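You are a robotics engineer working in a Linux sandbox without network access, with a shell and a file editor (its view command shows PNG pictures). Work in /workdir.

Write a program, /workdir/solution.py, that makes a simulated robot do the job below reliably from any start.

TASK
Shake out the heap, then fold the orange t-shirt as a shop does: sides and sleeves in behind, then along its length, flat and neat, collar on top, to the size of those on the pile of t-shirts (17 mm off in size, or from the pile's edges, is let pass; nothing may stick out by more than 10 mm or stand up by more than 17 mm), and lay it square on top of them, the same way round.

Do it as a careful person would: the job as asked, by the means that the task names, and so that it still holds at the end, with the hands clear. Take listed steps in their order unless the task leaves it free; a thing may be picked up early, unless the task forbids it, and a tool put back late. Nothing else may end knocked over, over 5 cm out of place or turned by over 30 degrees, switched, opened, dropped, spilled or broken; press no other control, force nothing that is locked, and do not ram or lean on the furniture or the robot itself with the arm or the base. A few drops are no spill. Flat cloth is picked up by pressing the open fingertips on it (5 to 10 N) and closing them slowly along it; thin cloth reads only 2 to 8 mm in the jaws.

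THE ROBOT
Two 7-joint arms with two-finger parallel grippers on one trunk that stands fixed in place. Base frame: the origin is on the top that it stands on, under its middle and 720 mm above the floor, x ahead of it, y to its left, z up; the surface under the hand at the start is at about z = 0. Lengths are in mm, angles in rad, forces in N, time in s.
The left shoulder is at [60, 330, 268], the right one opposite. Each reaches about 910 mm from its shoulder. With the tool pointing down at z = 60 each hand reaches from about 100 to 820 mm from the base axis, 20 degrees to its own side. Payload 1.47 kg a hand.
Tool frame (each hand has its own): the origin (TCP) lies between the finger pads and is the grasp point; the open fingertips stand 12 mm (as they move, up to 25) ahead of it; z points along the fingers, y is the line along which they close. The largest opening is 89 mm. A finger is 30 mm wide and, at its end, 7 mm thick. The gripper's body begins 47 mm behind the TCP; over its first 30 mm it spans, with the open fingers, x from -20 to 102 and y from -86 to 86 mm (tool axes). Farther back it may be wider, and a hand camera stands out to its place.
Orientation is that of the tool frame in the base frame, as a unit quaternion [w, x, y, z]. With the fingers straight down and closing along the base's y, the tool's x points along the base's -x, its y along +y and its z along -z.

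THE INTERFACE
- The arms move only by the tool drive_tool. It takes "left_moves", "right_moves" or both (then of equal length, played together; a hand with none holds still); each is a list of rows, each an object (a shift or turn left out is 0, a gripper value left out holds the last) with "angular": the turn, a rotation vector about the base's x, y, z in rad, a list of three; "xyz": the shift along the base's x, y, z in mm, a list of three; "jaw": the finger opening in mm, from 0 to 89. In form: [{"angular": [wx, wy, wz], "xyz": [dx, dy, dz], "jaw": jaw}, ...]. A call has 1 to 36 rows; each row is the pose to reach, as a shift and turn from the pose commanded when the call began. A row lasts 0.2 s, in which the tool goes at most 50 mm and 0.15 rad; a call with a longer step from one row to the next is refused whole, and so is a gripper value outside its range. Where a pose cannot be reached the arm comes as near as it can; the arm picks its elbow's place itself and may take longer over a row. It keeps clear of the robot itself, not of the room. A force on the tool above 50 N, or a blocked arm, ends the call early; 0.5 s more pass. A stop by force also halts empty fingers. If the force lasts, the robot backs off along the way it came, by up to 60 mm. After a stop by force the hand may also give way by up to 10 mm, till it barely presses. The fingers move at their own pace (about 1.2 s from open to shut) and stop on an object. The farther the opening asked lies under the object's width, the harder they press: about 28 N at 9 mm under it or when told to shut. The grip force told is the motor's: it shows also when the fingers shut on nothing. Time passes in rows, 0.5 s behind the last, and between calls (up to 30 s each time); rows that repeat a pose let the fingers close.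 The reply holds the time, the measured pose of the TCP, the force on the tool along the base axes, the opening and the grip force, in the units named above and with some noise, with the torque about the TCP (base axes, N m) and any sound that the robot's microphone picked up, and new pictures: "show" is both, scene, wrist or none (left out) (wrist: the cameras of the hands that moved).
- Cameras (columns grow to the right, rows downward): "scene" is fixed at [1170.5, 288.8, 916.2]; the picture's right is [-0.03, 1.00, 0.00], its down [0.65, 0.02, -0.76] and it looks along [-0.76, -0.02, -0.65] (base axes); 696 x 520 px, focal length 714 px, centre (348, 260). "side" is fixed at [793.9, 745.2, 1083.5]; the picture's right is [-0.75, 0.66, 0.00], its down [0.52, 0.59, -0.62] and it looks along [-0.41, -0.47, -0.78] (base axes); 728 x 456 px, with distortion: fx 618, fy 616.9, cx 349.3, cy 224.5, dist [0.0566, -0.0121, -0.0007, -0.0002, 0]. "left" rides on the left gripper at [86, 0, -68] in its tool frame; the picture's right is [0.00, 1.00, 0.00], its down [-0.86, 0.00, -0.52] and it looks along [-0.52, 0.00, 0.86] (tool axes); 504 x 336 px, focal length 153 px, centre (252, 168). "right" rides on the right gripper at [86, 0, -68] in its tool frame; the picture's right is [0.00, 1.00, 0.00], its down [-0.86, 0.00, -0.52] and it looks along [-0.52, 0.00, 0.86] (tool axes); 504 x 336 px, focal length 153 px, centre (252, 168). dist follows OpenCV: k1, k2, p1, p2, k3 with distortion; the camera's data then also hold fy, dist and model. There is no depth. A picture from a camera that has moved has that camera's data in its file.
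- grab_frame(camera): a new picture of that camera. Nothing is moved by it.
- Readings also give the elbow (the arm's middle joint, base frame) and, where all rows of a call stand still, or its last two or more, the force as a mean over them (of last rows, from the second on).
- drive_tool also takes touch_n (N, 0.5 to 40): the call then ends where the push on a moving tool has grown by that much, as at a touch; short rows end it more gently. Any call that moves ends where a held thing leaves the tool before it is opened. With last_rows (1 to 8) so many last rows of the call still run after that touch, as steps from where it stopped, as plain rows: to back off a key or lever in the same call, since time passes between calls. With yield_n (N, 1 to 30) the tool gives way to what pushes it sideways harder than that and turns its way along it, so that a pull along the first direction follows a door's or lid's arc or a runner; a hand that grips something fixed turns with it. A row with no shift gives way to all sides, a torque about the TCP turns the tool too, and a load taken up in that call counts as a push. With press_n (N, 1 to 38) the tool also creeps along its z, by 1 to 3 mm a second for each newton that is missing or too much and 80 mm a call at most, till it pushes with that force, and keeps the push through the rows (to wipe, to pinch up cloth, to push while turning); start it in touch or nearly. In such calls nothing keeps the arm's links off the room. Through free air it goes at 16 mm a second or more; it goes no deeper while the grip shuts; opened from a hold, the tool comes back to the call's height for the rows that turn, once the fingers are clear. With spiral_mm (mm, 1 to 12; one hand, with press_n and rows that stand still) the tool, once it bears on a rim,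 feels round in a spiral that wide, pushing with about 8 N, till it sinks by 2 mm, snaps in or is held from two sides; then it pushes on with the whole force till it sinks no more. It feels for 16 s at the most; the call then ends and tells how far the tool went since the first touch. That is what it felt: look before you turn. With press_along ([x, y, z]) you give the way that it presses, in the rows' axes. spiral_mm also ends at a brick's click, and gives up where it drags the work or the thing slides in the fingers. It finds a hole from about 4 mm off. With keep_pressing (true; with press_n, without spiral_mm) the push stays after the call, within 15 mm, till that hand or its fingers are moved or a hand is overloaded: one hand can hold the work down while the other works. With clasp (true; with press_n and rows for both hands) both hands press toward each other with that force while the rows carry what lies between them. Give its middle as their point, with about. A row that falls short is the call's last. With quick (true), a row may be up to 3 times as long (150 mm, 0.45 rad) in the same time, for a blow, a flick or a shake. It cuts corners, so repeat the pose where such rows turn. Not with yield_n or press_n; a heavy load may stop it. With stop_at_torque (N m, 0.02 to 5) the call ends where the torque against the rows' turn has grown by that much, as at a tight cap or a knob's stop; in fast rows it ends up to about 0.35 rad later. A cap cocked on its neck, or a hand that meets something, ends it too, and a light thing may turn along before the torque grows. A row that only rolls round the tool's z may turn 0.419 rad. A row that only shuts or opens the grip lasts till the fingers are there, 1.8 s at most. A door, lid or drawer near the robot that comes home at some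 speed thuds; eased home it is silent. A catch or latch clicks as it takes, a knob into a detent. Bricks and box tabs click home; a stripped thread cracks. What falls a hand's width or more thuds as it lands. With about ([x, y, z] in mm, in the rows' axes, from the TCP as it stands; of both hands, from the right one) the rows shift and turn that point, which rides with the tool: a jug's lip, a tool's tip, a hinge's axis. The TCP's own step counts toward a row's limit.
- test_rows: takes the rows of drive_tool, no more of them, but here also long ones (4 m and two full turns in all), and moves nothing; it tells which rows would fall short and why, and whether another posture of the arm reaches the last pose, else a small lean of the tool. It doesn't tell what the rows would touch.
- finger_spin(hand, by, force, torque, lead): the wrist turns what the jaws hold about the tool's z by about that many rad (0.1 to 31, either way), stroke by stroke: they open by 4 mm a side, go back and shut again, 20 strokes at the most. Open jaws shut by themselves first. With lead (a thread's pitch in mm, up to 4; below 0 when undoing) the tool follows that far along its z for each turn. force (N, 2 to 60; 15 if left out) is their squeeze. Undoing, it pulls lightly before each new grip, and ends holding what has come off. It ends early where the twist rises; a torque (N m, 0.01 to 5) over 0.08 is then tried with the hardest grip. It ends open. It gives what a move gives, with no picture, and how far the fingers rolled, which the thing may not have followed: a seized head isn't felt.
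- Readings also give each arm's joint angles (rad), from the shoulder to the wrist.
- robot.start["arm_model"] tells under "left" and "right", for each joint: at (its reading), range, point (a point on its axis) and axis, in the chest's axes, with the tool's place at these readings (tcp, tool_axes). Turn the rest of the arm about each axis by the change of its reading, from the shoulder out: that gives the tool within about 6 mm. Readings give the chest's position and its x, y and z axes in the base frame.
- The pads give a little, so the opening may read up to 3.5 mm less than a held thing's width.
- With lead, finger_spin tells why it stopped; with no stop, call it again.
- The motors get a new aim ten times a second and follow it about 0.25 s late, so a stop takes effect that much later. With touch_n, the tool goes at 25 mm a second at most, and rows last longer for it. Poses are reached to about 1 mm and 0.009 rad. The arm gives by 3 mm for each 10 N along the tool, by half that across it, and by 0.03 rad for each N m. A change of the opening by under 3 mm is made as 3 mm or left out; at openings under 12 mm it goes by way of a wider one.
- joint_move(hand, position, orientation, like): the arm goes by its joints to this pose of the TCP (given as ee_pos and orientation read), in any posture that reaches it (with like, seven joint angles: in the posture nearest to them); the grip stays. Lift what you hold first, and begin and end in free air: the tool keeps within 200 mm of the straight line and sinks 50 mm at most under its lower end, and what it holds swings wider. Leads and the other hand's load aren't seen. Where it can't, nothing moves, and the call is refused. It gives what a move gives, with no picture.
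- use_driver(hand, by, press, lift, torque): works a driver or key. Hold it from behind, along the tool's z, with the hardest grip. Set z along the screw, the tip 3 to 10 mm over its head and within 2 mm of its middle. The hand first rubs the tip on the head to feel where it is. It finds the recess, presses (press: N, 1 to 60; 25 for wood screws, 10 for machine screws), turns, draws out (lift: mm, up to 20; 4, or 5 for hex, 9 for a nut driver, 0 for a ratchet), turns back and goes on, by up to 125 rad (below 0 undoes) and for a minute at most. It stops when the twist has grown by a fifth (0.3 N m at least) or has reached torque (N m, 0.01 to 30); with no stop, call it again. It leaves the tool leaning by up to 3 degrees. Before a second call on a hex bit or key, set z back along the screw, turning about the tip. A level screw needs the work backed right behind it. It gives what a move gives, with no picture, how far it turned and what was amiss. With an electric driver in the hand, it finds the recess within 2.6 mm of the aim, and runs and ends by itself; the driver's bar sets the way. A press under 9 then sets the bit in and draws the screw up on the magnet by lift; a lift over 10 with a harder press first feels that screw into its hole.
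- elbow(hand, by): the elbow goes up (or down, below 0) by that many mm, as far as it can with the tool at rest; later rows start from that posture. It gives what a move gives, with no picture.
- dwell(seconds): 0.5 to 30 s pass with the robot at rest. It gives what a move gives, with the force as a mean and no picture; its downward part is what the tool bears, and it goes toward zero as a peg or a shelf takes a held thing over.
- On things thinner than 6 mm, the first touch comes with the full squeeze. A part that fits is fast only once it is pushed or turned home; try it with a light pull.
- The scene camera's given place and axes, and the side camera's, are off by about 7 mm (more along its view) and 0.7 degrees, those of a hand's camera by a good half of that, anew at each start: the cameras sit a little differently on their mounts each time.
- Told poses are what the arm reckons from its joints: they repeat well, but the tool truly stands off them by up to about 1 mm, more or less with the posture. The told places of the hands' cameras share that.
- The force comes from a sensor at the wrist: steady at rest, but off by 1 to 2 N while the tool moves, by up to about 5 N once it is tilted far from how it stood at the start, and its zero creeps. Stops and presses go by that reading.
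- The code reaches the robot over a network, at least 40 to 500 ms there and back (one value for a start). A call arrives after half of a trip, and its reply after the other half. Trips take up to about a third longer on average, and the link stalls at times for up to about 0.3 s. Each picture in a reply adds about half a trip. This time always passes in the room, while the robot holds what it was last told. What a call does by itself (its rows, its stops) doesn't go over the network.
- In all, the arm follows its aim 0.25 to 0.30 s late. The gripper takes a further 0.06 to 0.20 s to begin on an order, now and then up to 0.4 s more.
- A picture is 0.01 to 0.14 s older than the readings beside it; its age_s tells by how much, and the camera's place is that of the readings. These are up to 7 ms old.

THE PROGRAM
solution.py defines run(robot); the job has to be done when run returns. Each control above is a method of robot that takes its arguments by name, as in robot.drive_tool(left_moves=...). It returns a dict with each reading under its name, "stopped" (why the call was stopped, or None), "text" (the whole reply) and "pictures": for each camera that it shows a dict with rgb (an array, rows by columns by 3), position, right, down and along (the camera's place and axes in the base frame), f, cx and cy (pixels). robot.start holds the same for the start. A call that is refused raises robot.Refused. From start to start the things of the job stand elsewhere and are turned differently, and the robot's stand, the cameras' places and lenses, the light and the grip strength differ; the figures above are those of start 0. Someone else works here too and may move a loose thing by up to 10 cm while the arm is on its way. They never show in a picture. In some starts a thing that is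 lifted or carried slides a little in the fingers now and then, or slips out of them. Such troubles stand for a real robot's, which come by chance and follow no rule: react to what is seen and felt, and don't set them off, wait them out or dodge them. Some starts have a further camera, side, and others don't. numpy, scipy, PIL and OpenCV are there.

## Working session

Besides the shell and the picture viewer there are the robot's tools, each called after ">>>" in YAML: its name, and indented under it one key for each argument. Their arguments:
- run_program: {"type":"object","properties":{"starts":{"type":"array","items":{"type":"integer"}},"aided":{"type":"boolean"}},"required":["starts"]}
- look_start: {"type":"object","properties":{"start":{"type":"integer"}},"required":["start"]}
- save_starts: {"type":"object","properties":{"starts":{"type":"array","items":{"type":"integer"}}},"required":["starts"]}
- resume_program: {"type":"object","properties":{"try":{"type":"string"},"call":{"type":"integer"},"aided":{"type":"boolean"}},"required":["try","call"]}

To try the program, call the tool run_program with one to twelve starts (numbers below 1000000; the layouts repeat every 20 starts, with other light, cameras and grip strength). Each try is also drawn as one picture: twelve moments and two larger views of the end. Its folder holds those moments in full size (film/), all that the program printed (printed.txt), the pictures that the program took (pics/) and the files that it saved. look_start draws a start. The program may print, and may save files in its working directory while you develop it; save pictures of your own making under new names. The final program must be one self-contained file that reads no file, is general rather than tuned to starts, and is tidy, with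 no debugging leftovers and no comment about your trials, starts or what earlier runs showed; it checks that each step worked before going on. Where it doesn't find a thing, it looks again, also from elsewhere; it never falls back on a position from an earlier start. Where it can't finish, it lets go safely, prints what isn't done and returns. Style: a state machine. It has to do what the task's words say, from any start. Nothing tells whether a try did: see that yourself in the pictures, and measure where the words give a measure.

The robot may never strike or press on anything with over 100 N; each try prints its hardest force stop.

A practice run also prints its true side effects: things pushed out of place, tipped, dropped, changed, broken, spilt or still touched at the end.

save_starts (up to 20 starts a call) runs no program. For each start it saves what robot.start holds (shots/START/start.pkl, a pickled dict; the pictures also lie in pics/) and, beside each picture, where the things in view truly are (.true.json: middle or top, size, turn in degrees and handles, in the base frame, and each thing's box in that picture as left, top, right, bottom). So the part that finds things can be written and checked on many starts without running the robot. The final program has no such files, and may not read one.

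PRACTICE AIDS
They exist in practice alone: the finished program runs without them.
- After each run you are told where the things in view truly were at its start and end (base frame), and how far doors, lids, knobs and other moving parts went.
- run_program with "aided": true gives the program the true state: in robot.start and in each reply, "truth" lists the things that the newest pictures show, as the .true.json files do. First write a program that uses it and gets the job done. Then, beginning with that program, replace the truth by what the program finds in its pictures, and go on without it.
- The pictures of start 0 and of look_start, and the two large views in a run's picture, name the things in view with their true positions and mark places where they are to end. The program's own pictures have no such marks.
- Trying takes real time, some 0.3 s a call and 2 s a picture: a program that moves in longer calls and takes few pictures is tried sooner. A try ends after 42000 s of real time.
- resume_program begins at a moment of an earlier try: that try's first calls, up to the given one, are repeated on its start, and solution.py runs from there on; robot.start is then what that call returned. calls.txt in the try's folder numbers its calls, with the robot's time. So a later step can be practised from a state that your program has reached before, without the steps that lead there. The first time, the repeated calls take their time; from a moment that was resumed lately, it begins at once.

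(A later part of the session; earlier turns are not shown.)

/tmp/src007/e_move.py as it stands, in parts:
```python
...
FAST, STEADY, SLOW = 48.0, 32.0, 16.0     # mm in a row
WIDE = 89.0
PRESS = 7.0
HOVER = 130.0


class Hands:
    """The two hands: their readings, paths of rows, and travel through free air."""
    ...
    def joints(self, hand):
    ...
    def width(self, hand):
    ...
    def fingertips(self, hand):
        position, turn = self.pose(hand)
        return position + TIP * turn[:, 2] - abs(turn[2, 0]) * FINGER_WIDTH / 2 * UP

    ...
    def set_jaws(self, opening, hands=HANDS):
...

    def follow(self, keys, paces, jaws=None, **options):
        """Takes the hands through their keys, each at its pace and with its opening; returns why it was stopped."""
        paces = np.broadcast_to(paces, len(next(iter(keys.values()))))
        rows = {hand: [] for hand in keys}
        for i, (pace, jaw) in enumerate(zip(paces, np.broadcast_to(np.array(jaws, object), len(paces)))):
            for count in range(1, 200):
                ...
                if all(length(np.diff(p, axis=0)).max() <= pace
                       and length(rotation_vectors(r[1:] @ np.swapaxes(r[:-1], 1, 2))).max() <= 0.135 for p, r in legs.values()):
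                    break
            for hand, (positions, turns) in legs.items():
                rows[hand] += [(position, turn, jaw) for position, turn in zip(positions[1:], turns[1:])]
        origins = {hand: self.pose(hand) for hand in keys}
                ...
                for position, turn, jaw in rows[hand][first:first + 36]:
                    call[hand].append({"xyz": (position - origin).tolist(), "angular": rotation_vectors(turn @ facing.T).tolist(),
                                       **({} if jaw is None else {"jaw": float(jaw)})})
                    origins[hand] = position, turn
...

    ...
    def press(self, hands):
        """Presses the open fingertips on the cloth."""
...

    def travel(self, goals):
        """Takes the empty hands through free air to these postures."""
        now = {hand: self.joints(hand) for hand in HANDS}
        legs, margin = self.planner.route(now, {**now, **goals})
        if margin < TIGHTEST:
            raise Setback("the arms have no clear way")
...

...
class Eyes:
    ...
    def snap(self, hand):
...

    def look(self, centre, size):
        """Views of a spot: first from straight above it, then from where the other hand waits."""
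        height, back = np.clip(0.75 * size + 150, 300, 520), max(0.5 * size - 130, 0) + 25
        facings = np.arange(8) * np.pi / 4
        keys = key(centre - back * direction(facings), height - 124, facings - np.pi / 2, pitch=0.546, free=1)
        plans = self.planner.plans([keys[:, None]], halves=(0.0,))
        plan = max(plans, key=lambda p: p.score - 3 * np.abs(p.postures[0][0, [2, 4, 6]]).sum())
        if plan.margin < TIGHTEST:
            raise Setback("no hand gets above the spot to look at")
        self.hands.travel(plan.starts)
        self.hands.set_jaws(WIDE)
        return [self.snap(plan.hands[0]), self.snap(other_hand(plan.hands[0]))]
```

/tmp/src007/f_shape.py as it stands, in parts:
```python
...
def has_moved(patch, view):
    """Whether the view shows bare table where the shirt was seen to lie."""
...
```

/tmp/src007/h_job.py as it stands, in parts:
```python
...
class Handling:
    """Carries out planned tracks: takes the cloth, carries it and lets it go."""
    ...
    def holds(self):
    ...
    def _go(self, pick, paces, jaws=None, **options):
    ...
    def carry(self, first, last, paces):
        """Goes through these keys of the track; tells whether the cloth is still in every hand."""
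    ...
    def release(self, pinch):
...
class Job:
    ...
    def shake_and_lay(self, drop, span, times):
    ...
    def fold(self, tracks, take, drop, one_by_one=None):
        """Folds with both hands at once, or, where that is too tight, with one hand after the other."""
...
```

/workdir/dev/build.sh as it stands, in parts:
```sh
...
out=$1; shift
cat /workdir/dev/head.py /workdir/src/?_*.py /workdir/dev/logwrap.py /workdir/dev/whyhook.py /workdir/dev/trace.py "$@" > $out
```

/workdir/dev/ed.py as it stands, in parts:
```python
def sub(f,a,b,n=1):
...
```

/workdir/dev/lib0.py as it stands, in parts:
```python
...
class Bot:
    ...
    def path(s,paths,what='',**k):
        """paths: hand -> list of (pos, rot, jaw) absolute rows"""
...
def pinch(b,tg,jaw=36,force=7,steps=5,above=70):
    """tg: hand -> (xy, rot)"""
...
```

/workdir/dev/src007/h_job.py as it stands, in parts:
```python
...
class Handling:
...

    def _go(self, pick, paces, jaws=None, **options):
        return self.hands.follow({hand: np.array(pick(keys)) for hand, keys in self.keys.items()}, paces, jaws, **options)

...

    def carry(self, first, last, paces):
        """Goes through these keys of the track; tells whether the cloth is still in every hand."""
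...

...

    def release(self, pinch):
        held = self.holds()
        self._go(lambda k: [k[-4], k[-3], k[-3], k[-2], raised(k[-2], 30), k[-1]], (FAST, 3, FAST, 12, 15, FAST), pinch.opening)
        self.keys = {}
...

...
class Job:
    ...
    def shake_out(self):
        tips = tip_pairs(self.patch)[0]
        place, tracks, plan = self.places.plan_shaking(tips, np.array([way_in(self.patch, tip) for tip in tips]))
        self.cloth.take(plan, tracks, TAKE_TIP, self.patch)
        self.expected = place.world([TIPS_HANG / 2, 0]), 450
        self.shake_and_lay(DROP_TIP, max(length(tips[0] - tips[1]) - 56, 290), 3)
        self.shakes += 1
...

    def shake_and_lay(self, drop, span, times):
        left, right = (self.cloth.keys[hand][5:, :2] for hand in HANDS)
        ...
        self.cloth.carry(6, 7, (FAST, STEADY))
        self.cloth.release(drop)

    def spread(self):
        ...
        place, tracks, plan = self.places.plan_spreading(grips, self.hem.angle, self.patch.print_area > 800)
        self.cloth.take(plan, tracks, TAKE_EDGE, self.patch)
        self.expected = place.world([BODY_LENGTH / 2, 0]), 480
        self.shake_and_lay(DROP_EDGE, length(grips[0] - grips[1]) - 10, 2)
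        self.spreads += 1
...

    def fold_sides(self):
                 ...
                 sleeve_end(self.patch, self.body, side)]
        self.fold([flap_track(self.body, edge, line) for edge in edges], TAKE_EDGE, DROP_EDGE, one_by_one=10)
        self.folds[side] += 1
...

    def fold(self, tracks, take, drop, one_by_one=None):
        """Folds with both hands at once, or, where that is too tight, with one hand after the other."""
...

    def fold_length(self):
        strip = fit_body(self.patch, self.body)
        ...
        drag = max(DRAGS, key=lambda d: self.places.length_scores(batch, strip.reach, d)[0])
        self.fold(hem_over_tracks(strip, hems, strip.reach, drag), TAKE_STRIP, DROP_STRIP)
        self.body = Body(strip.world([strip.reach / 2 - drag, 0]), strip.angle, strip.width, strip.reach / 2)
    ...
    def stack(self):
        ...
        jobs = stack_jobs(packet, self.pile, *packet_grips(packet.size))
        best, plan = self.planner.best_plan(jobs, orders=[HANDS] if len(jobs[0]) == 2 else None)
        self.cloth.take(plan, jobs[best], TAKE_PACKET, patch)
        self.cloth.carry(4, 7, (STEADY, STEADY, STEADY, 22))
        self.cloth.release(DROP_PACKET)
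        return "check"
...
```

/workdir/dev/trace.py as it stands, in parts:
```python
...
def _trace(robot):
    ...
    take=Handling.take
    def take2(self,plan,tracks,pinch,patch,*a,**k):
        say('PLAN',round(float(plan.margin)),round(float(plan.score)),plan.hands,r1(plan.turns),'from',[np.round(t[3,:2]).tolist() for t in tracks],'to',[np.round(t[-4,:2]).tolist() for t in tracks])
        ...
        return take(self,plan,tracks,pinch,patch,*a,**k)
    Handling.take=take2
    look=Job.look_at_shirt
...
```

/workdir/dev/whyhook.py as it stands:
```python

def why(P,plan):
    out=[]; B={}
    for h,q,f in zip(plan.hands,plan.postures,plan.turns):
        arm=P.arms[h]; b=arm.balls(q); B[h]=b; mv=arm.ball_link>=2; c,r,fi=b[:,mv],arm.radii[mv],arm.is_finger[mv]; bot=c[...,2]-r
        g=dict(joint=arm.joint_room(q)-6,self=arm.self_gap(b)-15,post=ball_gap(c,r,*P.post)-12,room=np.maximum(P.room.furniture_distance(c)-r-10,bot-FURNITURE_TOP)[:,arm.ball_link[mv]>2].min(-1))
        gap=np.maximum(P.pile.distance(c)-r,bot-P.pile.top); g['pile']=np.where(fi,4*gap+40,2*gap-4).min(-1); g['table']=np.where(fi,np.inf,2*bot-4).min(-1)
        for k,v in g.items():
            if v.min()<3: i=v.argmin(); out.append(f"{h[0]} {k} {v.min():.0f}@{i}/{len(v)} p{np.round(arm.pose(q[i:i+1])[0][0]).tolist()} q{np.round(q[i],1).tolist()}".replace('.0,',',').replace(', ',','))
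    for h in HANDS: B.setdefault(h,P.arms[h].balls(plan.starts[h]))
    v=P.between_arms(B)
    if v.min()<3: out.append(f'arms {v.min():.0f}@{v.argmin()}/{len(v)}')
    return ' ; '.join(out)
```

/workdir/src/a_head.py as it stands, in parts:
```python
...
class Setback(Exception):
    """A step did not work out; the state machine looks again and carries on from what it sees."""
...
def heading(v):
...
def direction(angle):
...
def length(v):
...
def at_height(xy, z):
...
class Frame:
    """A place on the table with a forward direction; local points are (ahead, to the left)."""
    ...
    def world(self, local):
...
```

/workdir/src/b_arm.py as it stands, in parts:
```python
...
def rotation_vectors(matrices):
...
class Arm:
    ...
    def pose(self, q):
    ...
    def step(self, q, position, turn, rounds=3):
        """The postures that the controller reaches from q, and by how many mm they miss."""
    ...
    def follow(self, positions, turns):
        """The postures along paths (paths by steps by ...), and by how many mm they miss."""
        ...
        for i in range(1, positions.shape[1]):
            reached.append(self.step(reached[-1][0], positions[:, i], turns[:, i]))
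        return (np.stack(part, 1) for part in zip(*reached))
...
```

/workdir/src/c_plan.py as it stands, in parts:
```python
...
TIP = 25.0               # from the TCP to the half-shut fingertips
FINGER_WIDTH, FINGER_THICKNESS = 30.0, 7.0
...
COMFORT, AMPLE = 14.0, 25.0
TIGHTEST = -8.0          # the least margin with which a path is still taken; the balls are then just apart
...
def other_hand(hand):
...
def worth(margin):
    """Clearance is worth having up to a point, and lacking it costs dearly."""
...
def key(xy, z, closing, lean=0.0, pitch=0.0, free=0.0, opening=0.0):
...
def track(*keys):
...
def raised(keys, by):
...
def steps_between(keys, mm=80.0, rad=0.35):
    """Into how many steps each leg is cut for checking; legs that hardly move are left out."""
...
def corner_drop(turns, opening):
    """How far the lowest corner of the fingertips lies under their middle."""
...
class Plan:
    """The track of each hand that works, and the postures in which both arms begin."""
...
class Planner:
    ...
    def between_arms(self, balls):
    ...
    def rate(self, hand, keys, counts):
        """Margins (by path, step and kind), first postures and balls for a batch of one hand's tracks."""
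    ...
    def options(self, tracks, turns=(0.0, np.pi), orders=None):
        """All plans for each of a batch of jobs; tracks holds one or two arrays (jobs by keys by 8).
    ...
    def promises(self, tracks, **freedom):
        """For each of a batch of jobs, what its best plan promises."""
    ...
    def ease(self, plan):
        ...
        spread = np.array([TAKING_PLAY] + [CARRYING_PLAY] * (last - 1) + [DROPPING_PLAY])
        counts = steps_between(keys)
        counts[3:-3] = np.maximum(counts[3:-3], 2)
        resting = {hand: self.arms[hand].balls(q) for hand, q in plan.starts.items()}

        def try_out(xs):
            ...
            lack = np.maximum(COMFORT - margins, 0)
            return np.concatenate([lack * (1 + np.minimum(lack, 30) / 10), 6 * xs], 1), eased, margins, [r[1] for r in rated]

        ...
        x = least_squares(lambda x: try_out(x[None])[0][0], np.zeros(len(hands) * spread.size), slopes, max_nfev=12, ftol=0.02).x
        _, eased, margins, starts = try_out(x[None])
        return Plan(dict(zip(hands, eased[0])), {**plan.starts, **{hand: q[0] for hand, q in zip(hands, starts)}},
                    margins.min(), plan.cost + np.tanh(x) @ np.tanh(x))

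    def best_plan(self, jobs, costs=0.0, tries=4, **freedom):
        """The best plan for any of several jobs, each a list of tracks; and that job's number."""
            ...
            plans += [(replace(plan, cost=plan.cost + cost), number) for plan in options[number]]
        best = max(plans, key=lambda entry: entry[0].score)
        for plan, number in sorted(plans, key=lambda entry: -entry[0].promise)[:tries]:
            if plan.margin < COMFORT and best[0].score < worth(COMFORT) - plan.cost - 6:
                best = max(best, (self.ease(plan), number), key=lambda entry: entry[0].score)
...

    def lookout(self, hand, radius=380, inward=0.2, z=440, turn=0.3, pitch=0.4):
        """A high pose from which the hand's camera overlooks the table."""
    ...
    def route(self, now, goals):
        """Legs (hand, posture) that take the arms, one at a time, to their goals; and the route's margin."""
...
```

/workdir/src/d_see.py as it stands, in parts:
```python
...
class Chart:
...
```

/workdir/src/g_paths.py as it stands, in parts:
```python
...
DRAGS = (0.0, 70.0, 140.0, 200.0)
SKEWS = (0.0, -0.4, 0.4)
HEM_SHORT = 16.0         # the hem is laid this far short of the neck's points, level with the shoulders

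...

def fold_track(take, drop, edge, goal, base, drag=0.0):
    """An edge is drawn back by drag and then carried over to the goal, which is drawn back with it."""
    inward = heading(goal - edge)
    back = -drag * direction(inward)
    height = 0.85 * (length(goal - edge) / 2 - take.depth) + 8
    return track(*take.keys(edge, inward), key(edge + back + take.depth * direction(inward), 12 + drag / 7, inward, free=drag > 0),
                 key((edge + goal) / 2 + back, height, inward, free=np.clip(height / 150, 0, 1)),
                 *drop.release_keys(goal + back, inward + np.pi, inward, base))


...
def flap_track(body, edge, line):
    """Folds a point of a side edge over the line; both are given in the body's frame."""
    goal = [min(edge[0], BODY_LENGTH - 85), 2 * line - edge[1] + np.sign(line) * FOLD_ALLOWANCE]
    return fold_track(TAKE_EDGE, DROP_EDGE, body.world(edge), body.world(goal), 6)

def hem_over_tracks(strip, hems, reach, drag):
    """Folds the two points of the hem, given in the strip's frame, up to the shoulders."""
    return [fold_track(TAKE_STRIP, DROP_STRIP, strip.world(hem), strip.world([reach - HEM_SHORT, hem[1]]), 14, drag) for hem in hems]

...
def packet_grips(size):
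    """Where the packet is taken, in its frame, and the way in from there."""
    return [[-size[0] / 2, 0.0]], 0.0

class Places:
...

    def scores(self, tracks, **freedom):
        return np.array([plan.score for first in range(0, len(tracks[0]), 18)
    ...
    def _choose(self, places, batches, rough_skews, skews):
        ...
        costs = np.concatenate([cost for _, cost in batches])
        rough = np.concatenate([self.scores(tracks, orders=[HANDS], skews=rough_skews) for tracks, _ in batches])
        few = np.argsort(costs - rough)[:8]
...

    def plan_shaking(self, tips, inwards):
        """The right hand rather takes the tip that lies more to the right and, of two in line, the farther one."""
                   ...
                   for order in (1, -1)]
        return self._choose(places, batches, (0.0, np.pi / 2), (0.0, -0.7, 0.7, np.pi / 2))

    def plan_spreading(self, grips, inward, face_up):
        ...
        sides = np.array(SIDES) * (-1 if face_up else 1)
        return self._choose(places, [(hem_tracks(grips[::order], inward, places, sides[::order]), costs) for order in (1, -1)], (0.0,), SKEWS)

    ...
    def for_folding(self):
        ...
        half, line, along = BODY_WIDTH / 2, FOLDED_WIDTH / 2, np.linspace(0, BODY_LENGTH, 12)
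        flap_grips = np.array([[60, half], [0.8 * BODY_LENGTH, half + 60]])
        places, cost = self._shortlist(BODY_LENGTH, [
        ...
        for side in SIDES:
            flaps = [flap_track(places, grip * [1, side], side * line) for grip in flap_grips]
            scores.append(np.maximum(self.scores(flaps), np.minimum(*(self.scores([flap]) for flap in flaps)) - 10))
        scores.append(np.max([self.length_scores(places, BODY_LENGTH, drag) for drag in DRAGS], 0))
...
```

```bash
cd /workdir; python3 - <<'E'
import sys; sys.path.insert(0,'dev')
from ed import sub
# planner: verify finely
sub('c_plan.py','''        _, eased, margins, starts = try_out(x[None])
        return Plan(dict(zip(hands, eased[0])), {**plan.starts, **{hand: q[0] for hand, q in zip(hands, starts)}},
                    margins.min(), plan.cost + np.tanh(x) @ np.tanh(x))
''','''        return self.checked(replace(plan, keys=dict(zip(hands, try_out(x[None])[1][0])), cost=plan.cost + np.tanh(x) @ np.tanh(x)))

    def checked(self, plan):
        """The plan with its margin found in small steps."""
        counts = steps_between(np.array(list(plan.keys.values())), 30.0, 0.13)
        balls, starts, margins = {hand: self.arms[hand].balls(q) for hand, q in plan.starts.items()}, dict(plan.starts), []
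        for hand, keys in plan.keys.items():
            own, (starts[hand],), balls[hand] = self.rate(hand, keys[None], counts)
            margins.append(own.min())
        return Plan(plan.keys, starts, min(self.between_arms(balls).min(), *margins), plan.cost)
''')
sub('c_plan.py","'.split('"')[0],'''6 * xs], 1), eased, margins, [r[1] for r in rated]''','''6 * xs], 1), eased''')
sub('c_plan.py','''        counts = steps_between(keys)
        counts[3:-3] = np.maximum(counts[3:-3], 2)
''','''        counts = steps_between(keys)
        counts[3:-3] = np.maximum(counts[3:-3], 3)
''')
sub('c_plan.py','''        best = max(plans, key=lambda entry: entry[0].score)
        for plan''','''        plan, number = max(plans, key=lambda entry: entry[0].score)
        best = self.checked(plan), number
        for plan''')
sub('c_plan.py','''            if plan.margin < COMFORT and best[0].score < worth(COMFORT) - plan.cost - 6:''','''            if best[0].score < worth(COMFORT) - plan.cost - 6:''')
sub('c_plan.py','''    def lookout(self, hand, radius=380, inward=0.2, z=440, turn=0.3, pitch=0.4):''','''    def lookout(self, hand, radius=380, inward=0.2, z=440, turn=0.3, pitch=0.4):''')
sub('b_arm.py','''            reached.append(self.step(reached[-1][0], positions[:, i], turns[:, i]))''','''            reached.append(self.step(reached[-1][0], positions[:, i], turns[:, i]))''')
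# moving
sub('e_move.py','''        return position + TIP * turn[:, 2] - abs(turn[2, 0]) * FINGER_WIDTH / 2 * UP''','''        return position + TIP * turn[:, 2] - corner_drop(turn, self.width(hand)) * UP''')
sub('e_move.py','''    def follow(self, keys, paces, jaws=None, **options):
        """Takes the hands through their keys, each at its pace and with its opening; returns why it was stopped."""
        paces = np.broadcast_to(paces, len(next(iter(keys.values()))))
        rows = {hand: [] for hand in keys}
        for i, (pace, jaw) in enumerate(zip(paces, np.broadcast_to(np.array(jaws, object), len(paces)))):''','''    def follow(self, keys, paces, **options):
        """Takes the hands through their keys, each at its pace; returns why it was stopped."""
        rows, most_turn = {hand: [] for hand in keys}, 0.4 if options.get("quick") else 0.135
        for i, pace in enumerate(np.broadcast_to(paces, len(next(iter(keys.values()))))):''')
sub('e_move.py',".max() <= 0.135 for p, r",".max() <= most_turn for p, r")
sub('e_move.py',"[(position, turn, jaw) for position, turn in","[(position, turn, keys[hand][i, 7]) for position, turn in")
sub('e_move.py','''                    call[hand].append({"xyz": (position - origin).tolist(), "angular": rotation_vectors(turn @ facing.T).tolist(),
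                                       **({} if jaw is None else {"jaw": float(jaw)})})''','''                    call[hand].append({"xyz": (position - origin).tolist(), "jaw": float(jaw),
                                       "angular": rotation_vectors(turn @ facing.T).tolist()})''')
s=open('src/e_move.py').read(); a=s.index('    def look(self, centre, size):')
s=s[:a]+'''    def look(self, centre, size):
        """Views of a spot: first from straight above it, then from where the other hand waits."""
        height, back = np.clip(0.75 * size + 150, 300, 520), max(0.5 * size - 130, 0) + 25
        facings, pitches, backs = (part.ravel() for part in np.meshgrid(np.arange(8) * np.pi / 4, (0.55, 0.25), (back, back + 130)))
        keys = key(centre - backs[:, None] * direction(facings), height - 124, facings - np.pi / 2, pitch=pitches, free=1)
        rim = at_height(centre + (0.55 * size + 20) * direction(np.arange(12) * np.pi / 6), 0)

        def merit(plan):
            (hand,) = plan.keys
            (position,), (turn,) = self.planner.arms[hand].pose(plan.starts[hand][None])
            camera = position + turn @ CAMERA_PLACE
            right, down, along = CAMERA_AXES @ turn.T @ (rim - camera).T
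            cut_off = np.max([np.abs(right) - 1.5 * along, -down - along, down - 0.3 * along], 0).clip(0).max()
            return (worth(plan.margin) - 0.5 * cut_off - 0.1 * length(camera[:2] - centre)
                    - 3 * np.abs(plan.starts[hand][[2, 4, 6]]).sum())

        plans = [plan for options in self.planner.options([keys[:, None]], turns=(0.0,)) for plan in options]
        plan = self.reachable(sorted(plans, key=merit, reverse=True)[:4])
        self.hands.travel(plan.starts)
        self.hands.set_jaws(WIDE)
        (hand,) = plan.keys
        return [self.snap(hand), self.snap(other_hand(hand))]

    def reachable(self, plans):
        for plan in plans:
            if plan.margin >= TIGHTEST and self.hands.way_to(plan.starts)[1] >= TIGHTEST:
                return plan
        raise Setback("no hand gets above the spot to look at")
'''
s=s.replace('''    def travel(self, goals):
        """Takes the empty hands through free air to these postures."""
        now = {hand: self.joints(hand) for hand in HANDS}
        legs, margin = self.planner.route(now, {**now, **goals})
''','''    def way_to(self, goals):
        return self.planner.route({hand: self.joints(hand) for hand in HANDS}, goals)

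    def travel(self, goals):
        """Takes the empty hands through free air to these postures."""
        legs, margin = self.way_to(goals)
''').replace("HOVER = 130.0\n","HOVER = 130.0\nCAMERA_PLACE = np.array([86.0, 0.0, -68.0])                          # of a hand's camera, in the tool frame\nCAMERA_AXES = np.array([[0, 1, 0], [-0.86, 0, -0.52], [-0.52, 0, 0.86]])    # its right, down and along\n")
open('src/e_move.py','w').write(s)
# paths
s=open('src/g_paths.py').read()
a=s.index('    def scores(self'); b=s.index('    def plan_shaking')
s=s[:a]+'''    def _choose(self, places, batches, turns):
        """The best place and its plan, from batches of (tracks for all places, their costs)."""
        jobs = [job for tracks, _ in batches for job in zip(*tracks)]
        costs = np.concatenate([cost for _, cost in batches])
        rough = np.concatenate([self.planner.promises(tracks, orders=[HANDS], turns=turns) for tracks, _ in batches])
        few = np.argsort(costs - rough)[:6]
        plan, best = self.planner.best_plan([jobs[i] for i in few], costs[few], orders=[HANDS], turns=turns)
        place = few[best] % len(places.angle)
        return Frame(places.origin[place], places.angle[place]), plan

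'''+s[b:]
s=s.replace("return self._choose(places, batches, (0.0, np.pi / 2), (0.0, -0.7, 0.7, np.pi / 2))","return self._choose(places, batches, np.array([0, 1, 0.5, -0.5]) * np.pi)")
s=s.replace("for order in (1, -1)], (0.0,), SKEWS)","for order in (1, -1)], (0.0, np.pi))")
s=s.replace("self.scores(","self.planner.promises(")
s=s.replace('''            flaps = [flap_track(places, grip * [1, side], side * line) for grip in flap_grips]
            scores.append(np.maximum(self.planner.promises(flaps), np.minimum(*(self.planner.promises([flap]) for flap in flaps)) - 10))''','''            scores.append(self.planner.promises([flap_track(places, grip * [1, side], side * line) for grip in flap_grips]))''')
s=s.replace('''        stacking = np.max([self.planner.promises(job, orders=[HANDS] if len(job) == 2 else None)
                           for job in stack_jobs(packet, self.planner.pile, *packet_grips(size))], 0)''','''        stacking = np.max([self.planner.promises(job, orders=[HANDS])
                           for job in stack_jobs(packet, self.planner.pile, *packet_grips(size))], 0)''')
s=s.replace('''    return [[-size[0] / 2, 0.0]], 0.0''','''    return [[-size[0] / 2, side * (size[1] / 2 - 26)] for side in SIDES], 0.0''')
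s=s.replace("SKEWS = (0.0, -0.4, 0.4)\n","")
s=s.replace('''def fold_track(take, drop, edge, goal, base, drag=0.0):
    """An edge is drawn back by drag and then carried over to the goal, which is drawn back with it."""
    inward = heading(goal - edge)
    back = -drag * direction(inward)
    height = 0.85 * (length(goal - edge) / 2 - take.depth) + 8
    return track(*take.keys(edge, inward), key(edge + back + take.depth * direction(inward), 12 + drag / 7, inward, free=drag > 0),
                 key((edge + goal) / 2 + back, height, inward, free=np.clip(height / 150, 0, 1)),
                 *drop.release_keys(goal + back, inward + np.pi, inward, base))
''','''def fold_track(take, drop, edge, line, base, drawn=None, over=0.0):
    """An edge is taken, drawn out to where it would lie if all were flat, and folded over about a point of the line."""
    inward, drawn = heading(line - edge), edge if drawn is None else drawn
    ahead, flap = direction(inward), length(line - drawn)[..., None]
    height = 0.9 * (flap[..., 0] + over - take.depth) + 5
    return track(*take.keys(edge, inward), key(drawn + take.depth * ahead, 12 + length(drawn - edge) / 7, inward),
                 key(line + over * ahead, height, inward, free=np.clip(height / 150, 0, 1)),
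                 *drop.release_keys(line + (flap - FOLD_ALLOWANCE) * ahead, inward + np.pi, inward, base))
''')
s=s.replace('''    goal = [min(edge[0], BODY_LENGTH - 85), 2 * line - edge[1] + np.sign(line) * FOLD_ALLOWANCE]
    return fold_track(TAKE_EDGE, DROP_EDGE, body.world(edge), body.world(goal), 6)''','''    return fold_track(TAKE_EDGE, DROP_EDGE, body.world(edge), body.world([edge[0], line]), 6)''')
s=s.replace('''    return [fold_track(TAKE_STRIP, DROP_STRIP, strip.world(hem), strip.world([reach - HEM_SHORT, hem[1]]), 14, drag) for hem in hems]''','''    return [fold_track(TAKE_STRIP, DROP_STRIP, strip.world([a, b]), strip.world([(a + reach - HEM_SHORT + FOLD_ALLOWANCE) / 2 - drag, b]),
                       14, strip.world([a - drag, b])) for a, b in hems]''')
s=s.replace("flap_grips = np.array([[60, half], [0.8 * BODY_LENGTH, half + 60]])","flap_grips = np.array([[50, half], [315, half + 65]])")
open('src/g_paths.py','w').write(s)
# job
s=open('src/h_job.py').read()
a=s.index('    def _go(self'); b=s.index('    def carry(')
s=s[:a]+'''    def _go(self, pick, paces, **options):
        return self.hands.follow({hand: np.array(pick(keys)) for hand, keys in self.keys.items()}, paces, **options)

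    def take(self, plan, patch):
        """Presses the fingertips on the cloth, closes them along it and lifts it a little."""
        if plan.margin < TIGHTEST:
            raise Setback("the hands have no room to take the shirt there")
        self.keys = {hand: keys.copy() for hand, keys in plan.keys.items()}
        self.hands.travel(plan.starts)
        if any(has_moved(patch, self.eyes.snap(hand)) for hand in self.keys):
            raise Setback("the shirt has been moved")
        if self._go(lambda k: [raised(k[1], 22), raised(k[1], 8), k[1]], (STEADY, 8, 4)):
            raise Setback("a hand met something on its way down")
        self.hands.press(self.keys)
        for hand, keys in self.keys.items():
            keys[1:4, 2] += self.hands.fingertips(hand)[2] - keys[1, 2]

        def closing(k):
            steps = np.linspace(k[2], k[3], 5)
            steps[1:4, 7] = np.maximum(steps[1:4, 7], 13)
            return [*steps, k[3], k[3], raised(k[3], 4), raised(k[3], 22)]

        self._go(closing, 10)
        if not self.holds():
            self._go(lambda k: [raised(k[3], GIVE), raised(k[2], GIVE), raised(k[1], GIVE), k[0]], (10, 4, 8, STEADY))
            raise Setback("the fingers did not catch the cloth")

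'''+s[b:]
s=s.replace('''    def release(self, pinch):
        held = self.holds()
        self._go(lambda k: [k[-4], k[-3], k[-3], k[-2], raised(k[-2], 30), k[-1]], (FAST, 3, FAST, 12, 15, FAST), pinch.opening)''','''    def release(self):
        held = self.holds()
        self._go(lambda k: [k[-3], k[-3], k[-2], raised(k[-2], 30), k[-1]], (3, FAST, 12, 15, FAST))''')
s=s.replace("place, tracks, plan =","place, plan =").replace("self.cloth.take(plan, tracks, TAKE_TIP, self.patch)","self.cloth.take(plan, self.patch)").replace("self.cloth.take(plan, tracks, TAKE_EDGE, self.patch)","self.cloth.take(plan, self.patch)")
s=s.replace("self.shake_and_lay(DROP_TIP, ","self.shake_and_lay(").replace("self.shake_and_lay(DROP_EDGE, ","self.shake_and_lay(").replace("def shake_and_lay(self, drop, span","def shake_and_lay(self, span").replace("self.cloth.release(drop)","self.cloth.release()")
a=s.index('    def fold(self'); b=s.index('    def fold_length')
s=s[:a]+'''    def fold(self, tracks):
        self.cloth.take(self.planner.best_plan([tracks])[0], self.patch)
        self.cloth.carry(4, 6, min(STEADY, length(tracks[-1][6, :2] - tracks[-1][4, :2]) / 9))
        self.cloth.release()

'''+s[b:]
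s=s.replace(", TAKE_EDGE, DROP_EDGE, one_by_one=10)",")").replace(", TAKE_STRIP, DROP_STRIP)",")")
s=s.replace('''        best, plan = self.planner.best_plan(jobs, orders=[HANDS] if len(jobs[0]) == 2 else None)
        self.cloth.take(plan, jobs[best], TAKE_PACKET, patch)''','''        self.cloth.take(self.planner.best_plan(jobs, orders=[HANDS])[0], patch)''').replace("release(DROP_PACKET)","release()")
open('src/h_job.py','w').write(s)
# dev hooks
open('dev/whyhook.py','w').write('''
def why(P,plan):
    out=[]; B={h:P.arms[h].balls(q) for h,q in plan.starts.items()}; K=np.array(list(plan.keys.values())); c=np.maximum(steps_between(K,30.,.13),1)
    for h,k in plan.keys.items():
        m,_,b=P.rate(h,k[None],c); B[h]=b[0]; m=m[0]; at=np.interp(np.arange(len(m)),np.concatenate([[0],np.cumsum(c)]),np.arange(len(c)+1))
        for j,n in enumerate('joint self post table room pile miss'.split()):
            if m[:,j].min()<4: out.append(f'{h[0]}:{n} {m[:,j].min():.0f}@{at[m[:,j].argmin()]:.1f}')
    v=P.between_arms(B)
    if v.min()<4: out.append(f'arms {v.min():.0f}@{at[v.argmin()]:.1f}')
    return f"{plan.margin:.0f}/{plan.cost:.0f} {''.join(h[0] for h in plan.keys)} "+' '.join(out)
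''')
s=open('dev/trace.py').read(); a=s.index('    def take2'); b=s.index('    Handling.take=take2')
s=s[:a]+'''    def take2(self,plan,patch,*a,**k):
        say('PLAN',why(self.hands.planner,plan),'from',[np.round(t[3,:2]).tolist() for t in plan.keys.values()],'to',[np.round(t[-4,:2]).tolist() for t in plan.keys.values()],'lean/pitch',[np.round(t[[3,-4],4:6],2).ravel().tolist() for t in plan.keys.values()])
        return take(self,plan,patch,*a,**k)
'''+s[b:]
open('dev/trace.py','w').write(s)
E
sed -n 1,400p dev/mock.py | sed -n 150,260p
```

```text
            for j in range(sub):
                before={h:s.tip(h) for h in HANDS}; a=(j+1)/sub
                for h,(P,R) in path.items():
                    if press_n: creep[h]+=np.clip((press_n-s.support(h))*.25,-3,2.5)
                    s.cmd[h]=(P[i]+(P[i+1]-P[i])*a-UP*creep[h],rotation_matrices(rotation_vectors(R[i+1]@R[i].T)*a)@R[i])
                    q,miss=s.arms[h].step(s.q[h][None],s.cmd[h][0][None],s.cmd[h][1][None],3); lim=s.arms[h].limits
                    if miss[0]>5 or (q[0]<lim[:,0]).any() or (q[0]>lim[:,1]).any(): s.worst=min(s.worst,(-1,h+' limit/reach',s.n))
                    s.q[h]=q[0]
                s.check(); lost=s.fingers(T/sub); s.run_for(T/sub,before)
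                if lost: stopped=f'stopped in row {i+1} ({lost} hand): the held thing left the tool'
                for h in rows:
                    if touch_n and length(s.force(h)-f0[h])>touch_n: stopped=f'stopped in row {i+1} ({h} hand): the force on the tool changed by as much as was asked'
                    if length(s.force(h))>50: stopped='the force on the tool passed its limit'; print('MOCK: force stop',s.n)
                if stopped: break
            if stopped: break
        s.fingers(.5); s.run_for(.5,{h:s.tip(h) for h in HANDS}); s.t+=.3
        return s.reply(stopped)
    def joint_move(s,hand,position,orientation,like):
        s.n+=1; q0=s.q[hand]; q1=np.array(like); P=s.arms[hand].pose(np.linspace(q0,q1,15))[0]; d=unit(P[-1]-P[0]); e=P-P[0]
        if length(e-np.clip(e@d,0,length(e[-1]))[:,None]*d).max()>200: raise Refused('too far from the line')
        for q in np.linspace(q0,q1,15)[1:]:
            before={h:s.tip(h) for h in HANDS}; s.q[hand]=q; s.check(); s.run_for(.14,before)
            if not s.held[hand] and length(s.cloth.x-s.tip(hand)).min()<15: s.worst=min(s.worst,(-1,'sweeps cloth',s.n))
        s.cmd[hand]=s.fk(hand); return s.reply(None)
    def dwell(s,seconds): s.n+=1; s.run_for(seconds,{h:s.tip(h) for h in HANDS}); return s.reply(None)
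    def grab_frame(s,camera):
        s.n+=1; s.t+=.3; return {'stopped':None,'text':'','pictures':{camera:s.render(camera)},'truth':s.truth()}
    def render(s,cam):
        if cam in HANDS:
            p,R=s.fk(cam); ax=np.array([[0,1,0],[-.857,0,-.515],[-.515,0,.857]])@R.T; told=dict(position=p+R@[86,0,-68],right=ax[0],down=ax[1],along=ax[2],f=153.,cx=252.,cy=168.)
            e=s.mount[cam]; a2=Rotation.from_rotvec(e[3:]).as_matrix()@ax; c=dict(told,position=told['position']+e[:3]@ax,right=a2[0],down=a2[1],along=a2[2]); w,h=504,336
        else: told=c={k:(np.array(v) if k in('position','right','down','along') else v) for k,v in s.fixed[cam].items() if k in('position','right','down','along','f','cx','cy')}; h,w=s.fixed[cam]['rgb'].shape[:2]
        S=2; yy,xx=(np.mgrid[:h*S,:w*S].astype('f')+.5)/S; o=np.array(c['position']); d=(c['along']+((xx-c['cx'])/c['f'])[...,None]*c['right']+((yy-c['cy'])/c['f'])[...,None]*c['down']).astype('f')
        im=np.empty(d.shape,np.uint8); im[:]=(195,122,82); dz=np.minimum(d[...,2:],-1e-3)
        items=[]
        def poly(P,col,draw=True):
            P=np.concatenate([np.linspace(a,b,12) for a,b in zip(P,np.roll(P,-1,0))]); uv,z=project(c,P)
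            if (z>30).sum()>2: cv2.fillPoly(im,[(np.clip(uv[z>30],-9e3,9e3)*S*8-4).astype(np.int32)],col,shift=3)
        K=s.w.rack.corners()-55*s.w.F.ahead
        for i in range(4): poly(np.array([[*K[i],-720],[*K[i-1],-720],[*K[i-1],0],[*K[i],0]]),(120,92,50))
        im[(s.w.table.distance(o[:2]-d[...,:2]*o[2]/dz)<0)&(d[...,2]<0)]=(112,150,118)
        for i in range(4): poly(np.array([[*K[i],0],[*K[i-1],0],[*K[i-1],291],[*K[i],291]]),(120,92,50))
        poly(at_height(K,291),(200,160,95))
        out=np.array([[-108,-84],[-108,84],[86,89],[108,50],[100,25],[98,0],[100,-25],[108,-50],[86,-89.]])
        for z,col,sh in((5,(120,120,122),4),(18,(120,120,122),4),(26,(200,180,70),0),(36,(215,195,75),0)): poly(at_height(s.w.pile.world(out+[sh,-sh]),z),col)
        x=s.cloth.x; Q=s.cloth.quads; uv,z=project(c,x); n=unit(np.cross(x[Q[:,2]]-x[Q[:,0]],x[Q[:,3]]-x[Q[:,1]])); mid=x[Q].mean(1); front=(n*(o-mid)).sum(1)>0
        r=length(s.cloth.uv[Q].mean(1)-[285,0]); col=np.where((front&(r<42))[:,None],[250,232,150],[205,103,66])*(.6+.4*abs(n[:,2:]))
        ok=(z[Q]>25).all(1)&~((mid[:,2]<-8)&(s.w.table.distance(o[:2]+(mid[:,:2]-o[:2])*(o[2]/(o[2]-mid[:,2]))[:,None])<0)); pts=(np.clip(uv[Q],-9e3,9e3)*S*8-4).astype(np.int32)
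        items=[(mid[i,2],0,pts[i],col[i].tolist()) for i in np.flatnonzero(ok)]
        for hd in HANDS:
            A=s.arms[hd]; p,R=s.fk(hd); B=[(b,r,(235,235,238)) for b,r,l in zip(A.balls(s.q[hd]),A.radii,A.ball_link) if l<(6 if hd==cam else 7)]
            if hd!=cam: B+=[(p+R@[0,0,-90],50,(235,235,238))]
            B+=[(p+R@[a,g*(s.jaw[hd]/2+5),zz],6,(35,33,32)) for g in(1,-1) for a in(-9,0,9) for zz in np.arange(-50,20-13*(s.jaw[hd]/89)**2,7)]
            for b,r,k in B:
                u,zz=project(c,b)
                if zz>r*1.3 and abs(u).max()<3000: items.append((b[2],1,(tuple((u*S).astype(int).tolist()),int(S*r*c['f']/zz)),k))
        for b,r in POST_BALLS:
            u,zz=project(c,np.array(b,float))
            if zz>r*1.5 and abs(u).max()<3000: items.append((b[2],1,(tuple((u*S).astype(int).tolist()),int(S*r*.9*c['f']/zz)),(70,72,80)))
        for _,kind,g,k in sorted(items,key=lambda t:t[0]):
            if kind: cv2.circle(im,g[0],g[1],k,-1)
            else: cv2.fillConvexPoly(im,g,k,shift=3)
        im=cv2.GaussianBlur(cv2.resize(im,(w,h),interpolation=cv2.INTER_AREA).astype('f'),(0,0),.6)*s.cast+s.rng.normal(size=(h,w,3))*2.5; im=im.clip(0,255).astype('u1')
        told={k:(v.tolist() if hasattr(v,'tolist') else v) for k,v in told.items()}; f=f'{s.out}/pics/{s.n:03d}_{cam}'; cv2.imwrite(f+'.png',im[:,:,::-1]); json.dump(told,open(f+'.json','w'))
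        return dict(told,rgb=im)
if __name__=='__main__':
    import traceback
    prog=open(sys.argv[1]).read(); opts=dict(a.split('=') for a in sys.argv[2:] if '=' in a)
    for n in [int(a) for a in sys.argv[2:] if '=' not in a]:
        out=f'/workdir/mock/m_start{n}'; r=Robot(n,out,opts.get('state','heap'),float(opts.get('slip',0))); os.chdir(out); g={'__name__':'solution'}; t=time.time(); print('=== start',n,flush=True)
        import types; m=types.ModuleType('solution'); sys.modules['solution']=m
        try: exec(compile(prog,'solution.py','exec'),m.__dict__); m.run(r)
        except Exception: traceback.print_exc()
        loc=r.w.pile.local(r.cloth.x); print(f'=== {n}: t={r.t:.0f} active={r.active:.0f} real={time.time()-t:.0f} worst={r.worst} on pile: {np.round(loc.min(0))} {np.round(loc.max(0))} neck {np.round(r.w.pile.local(r.truth()[0]["neck"]))}',flush=True)
```

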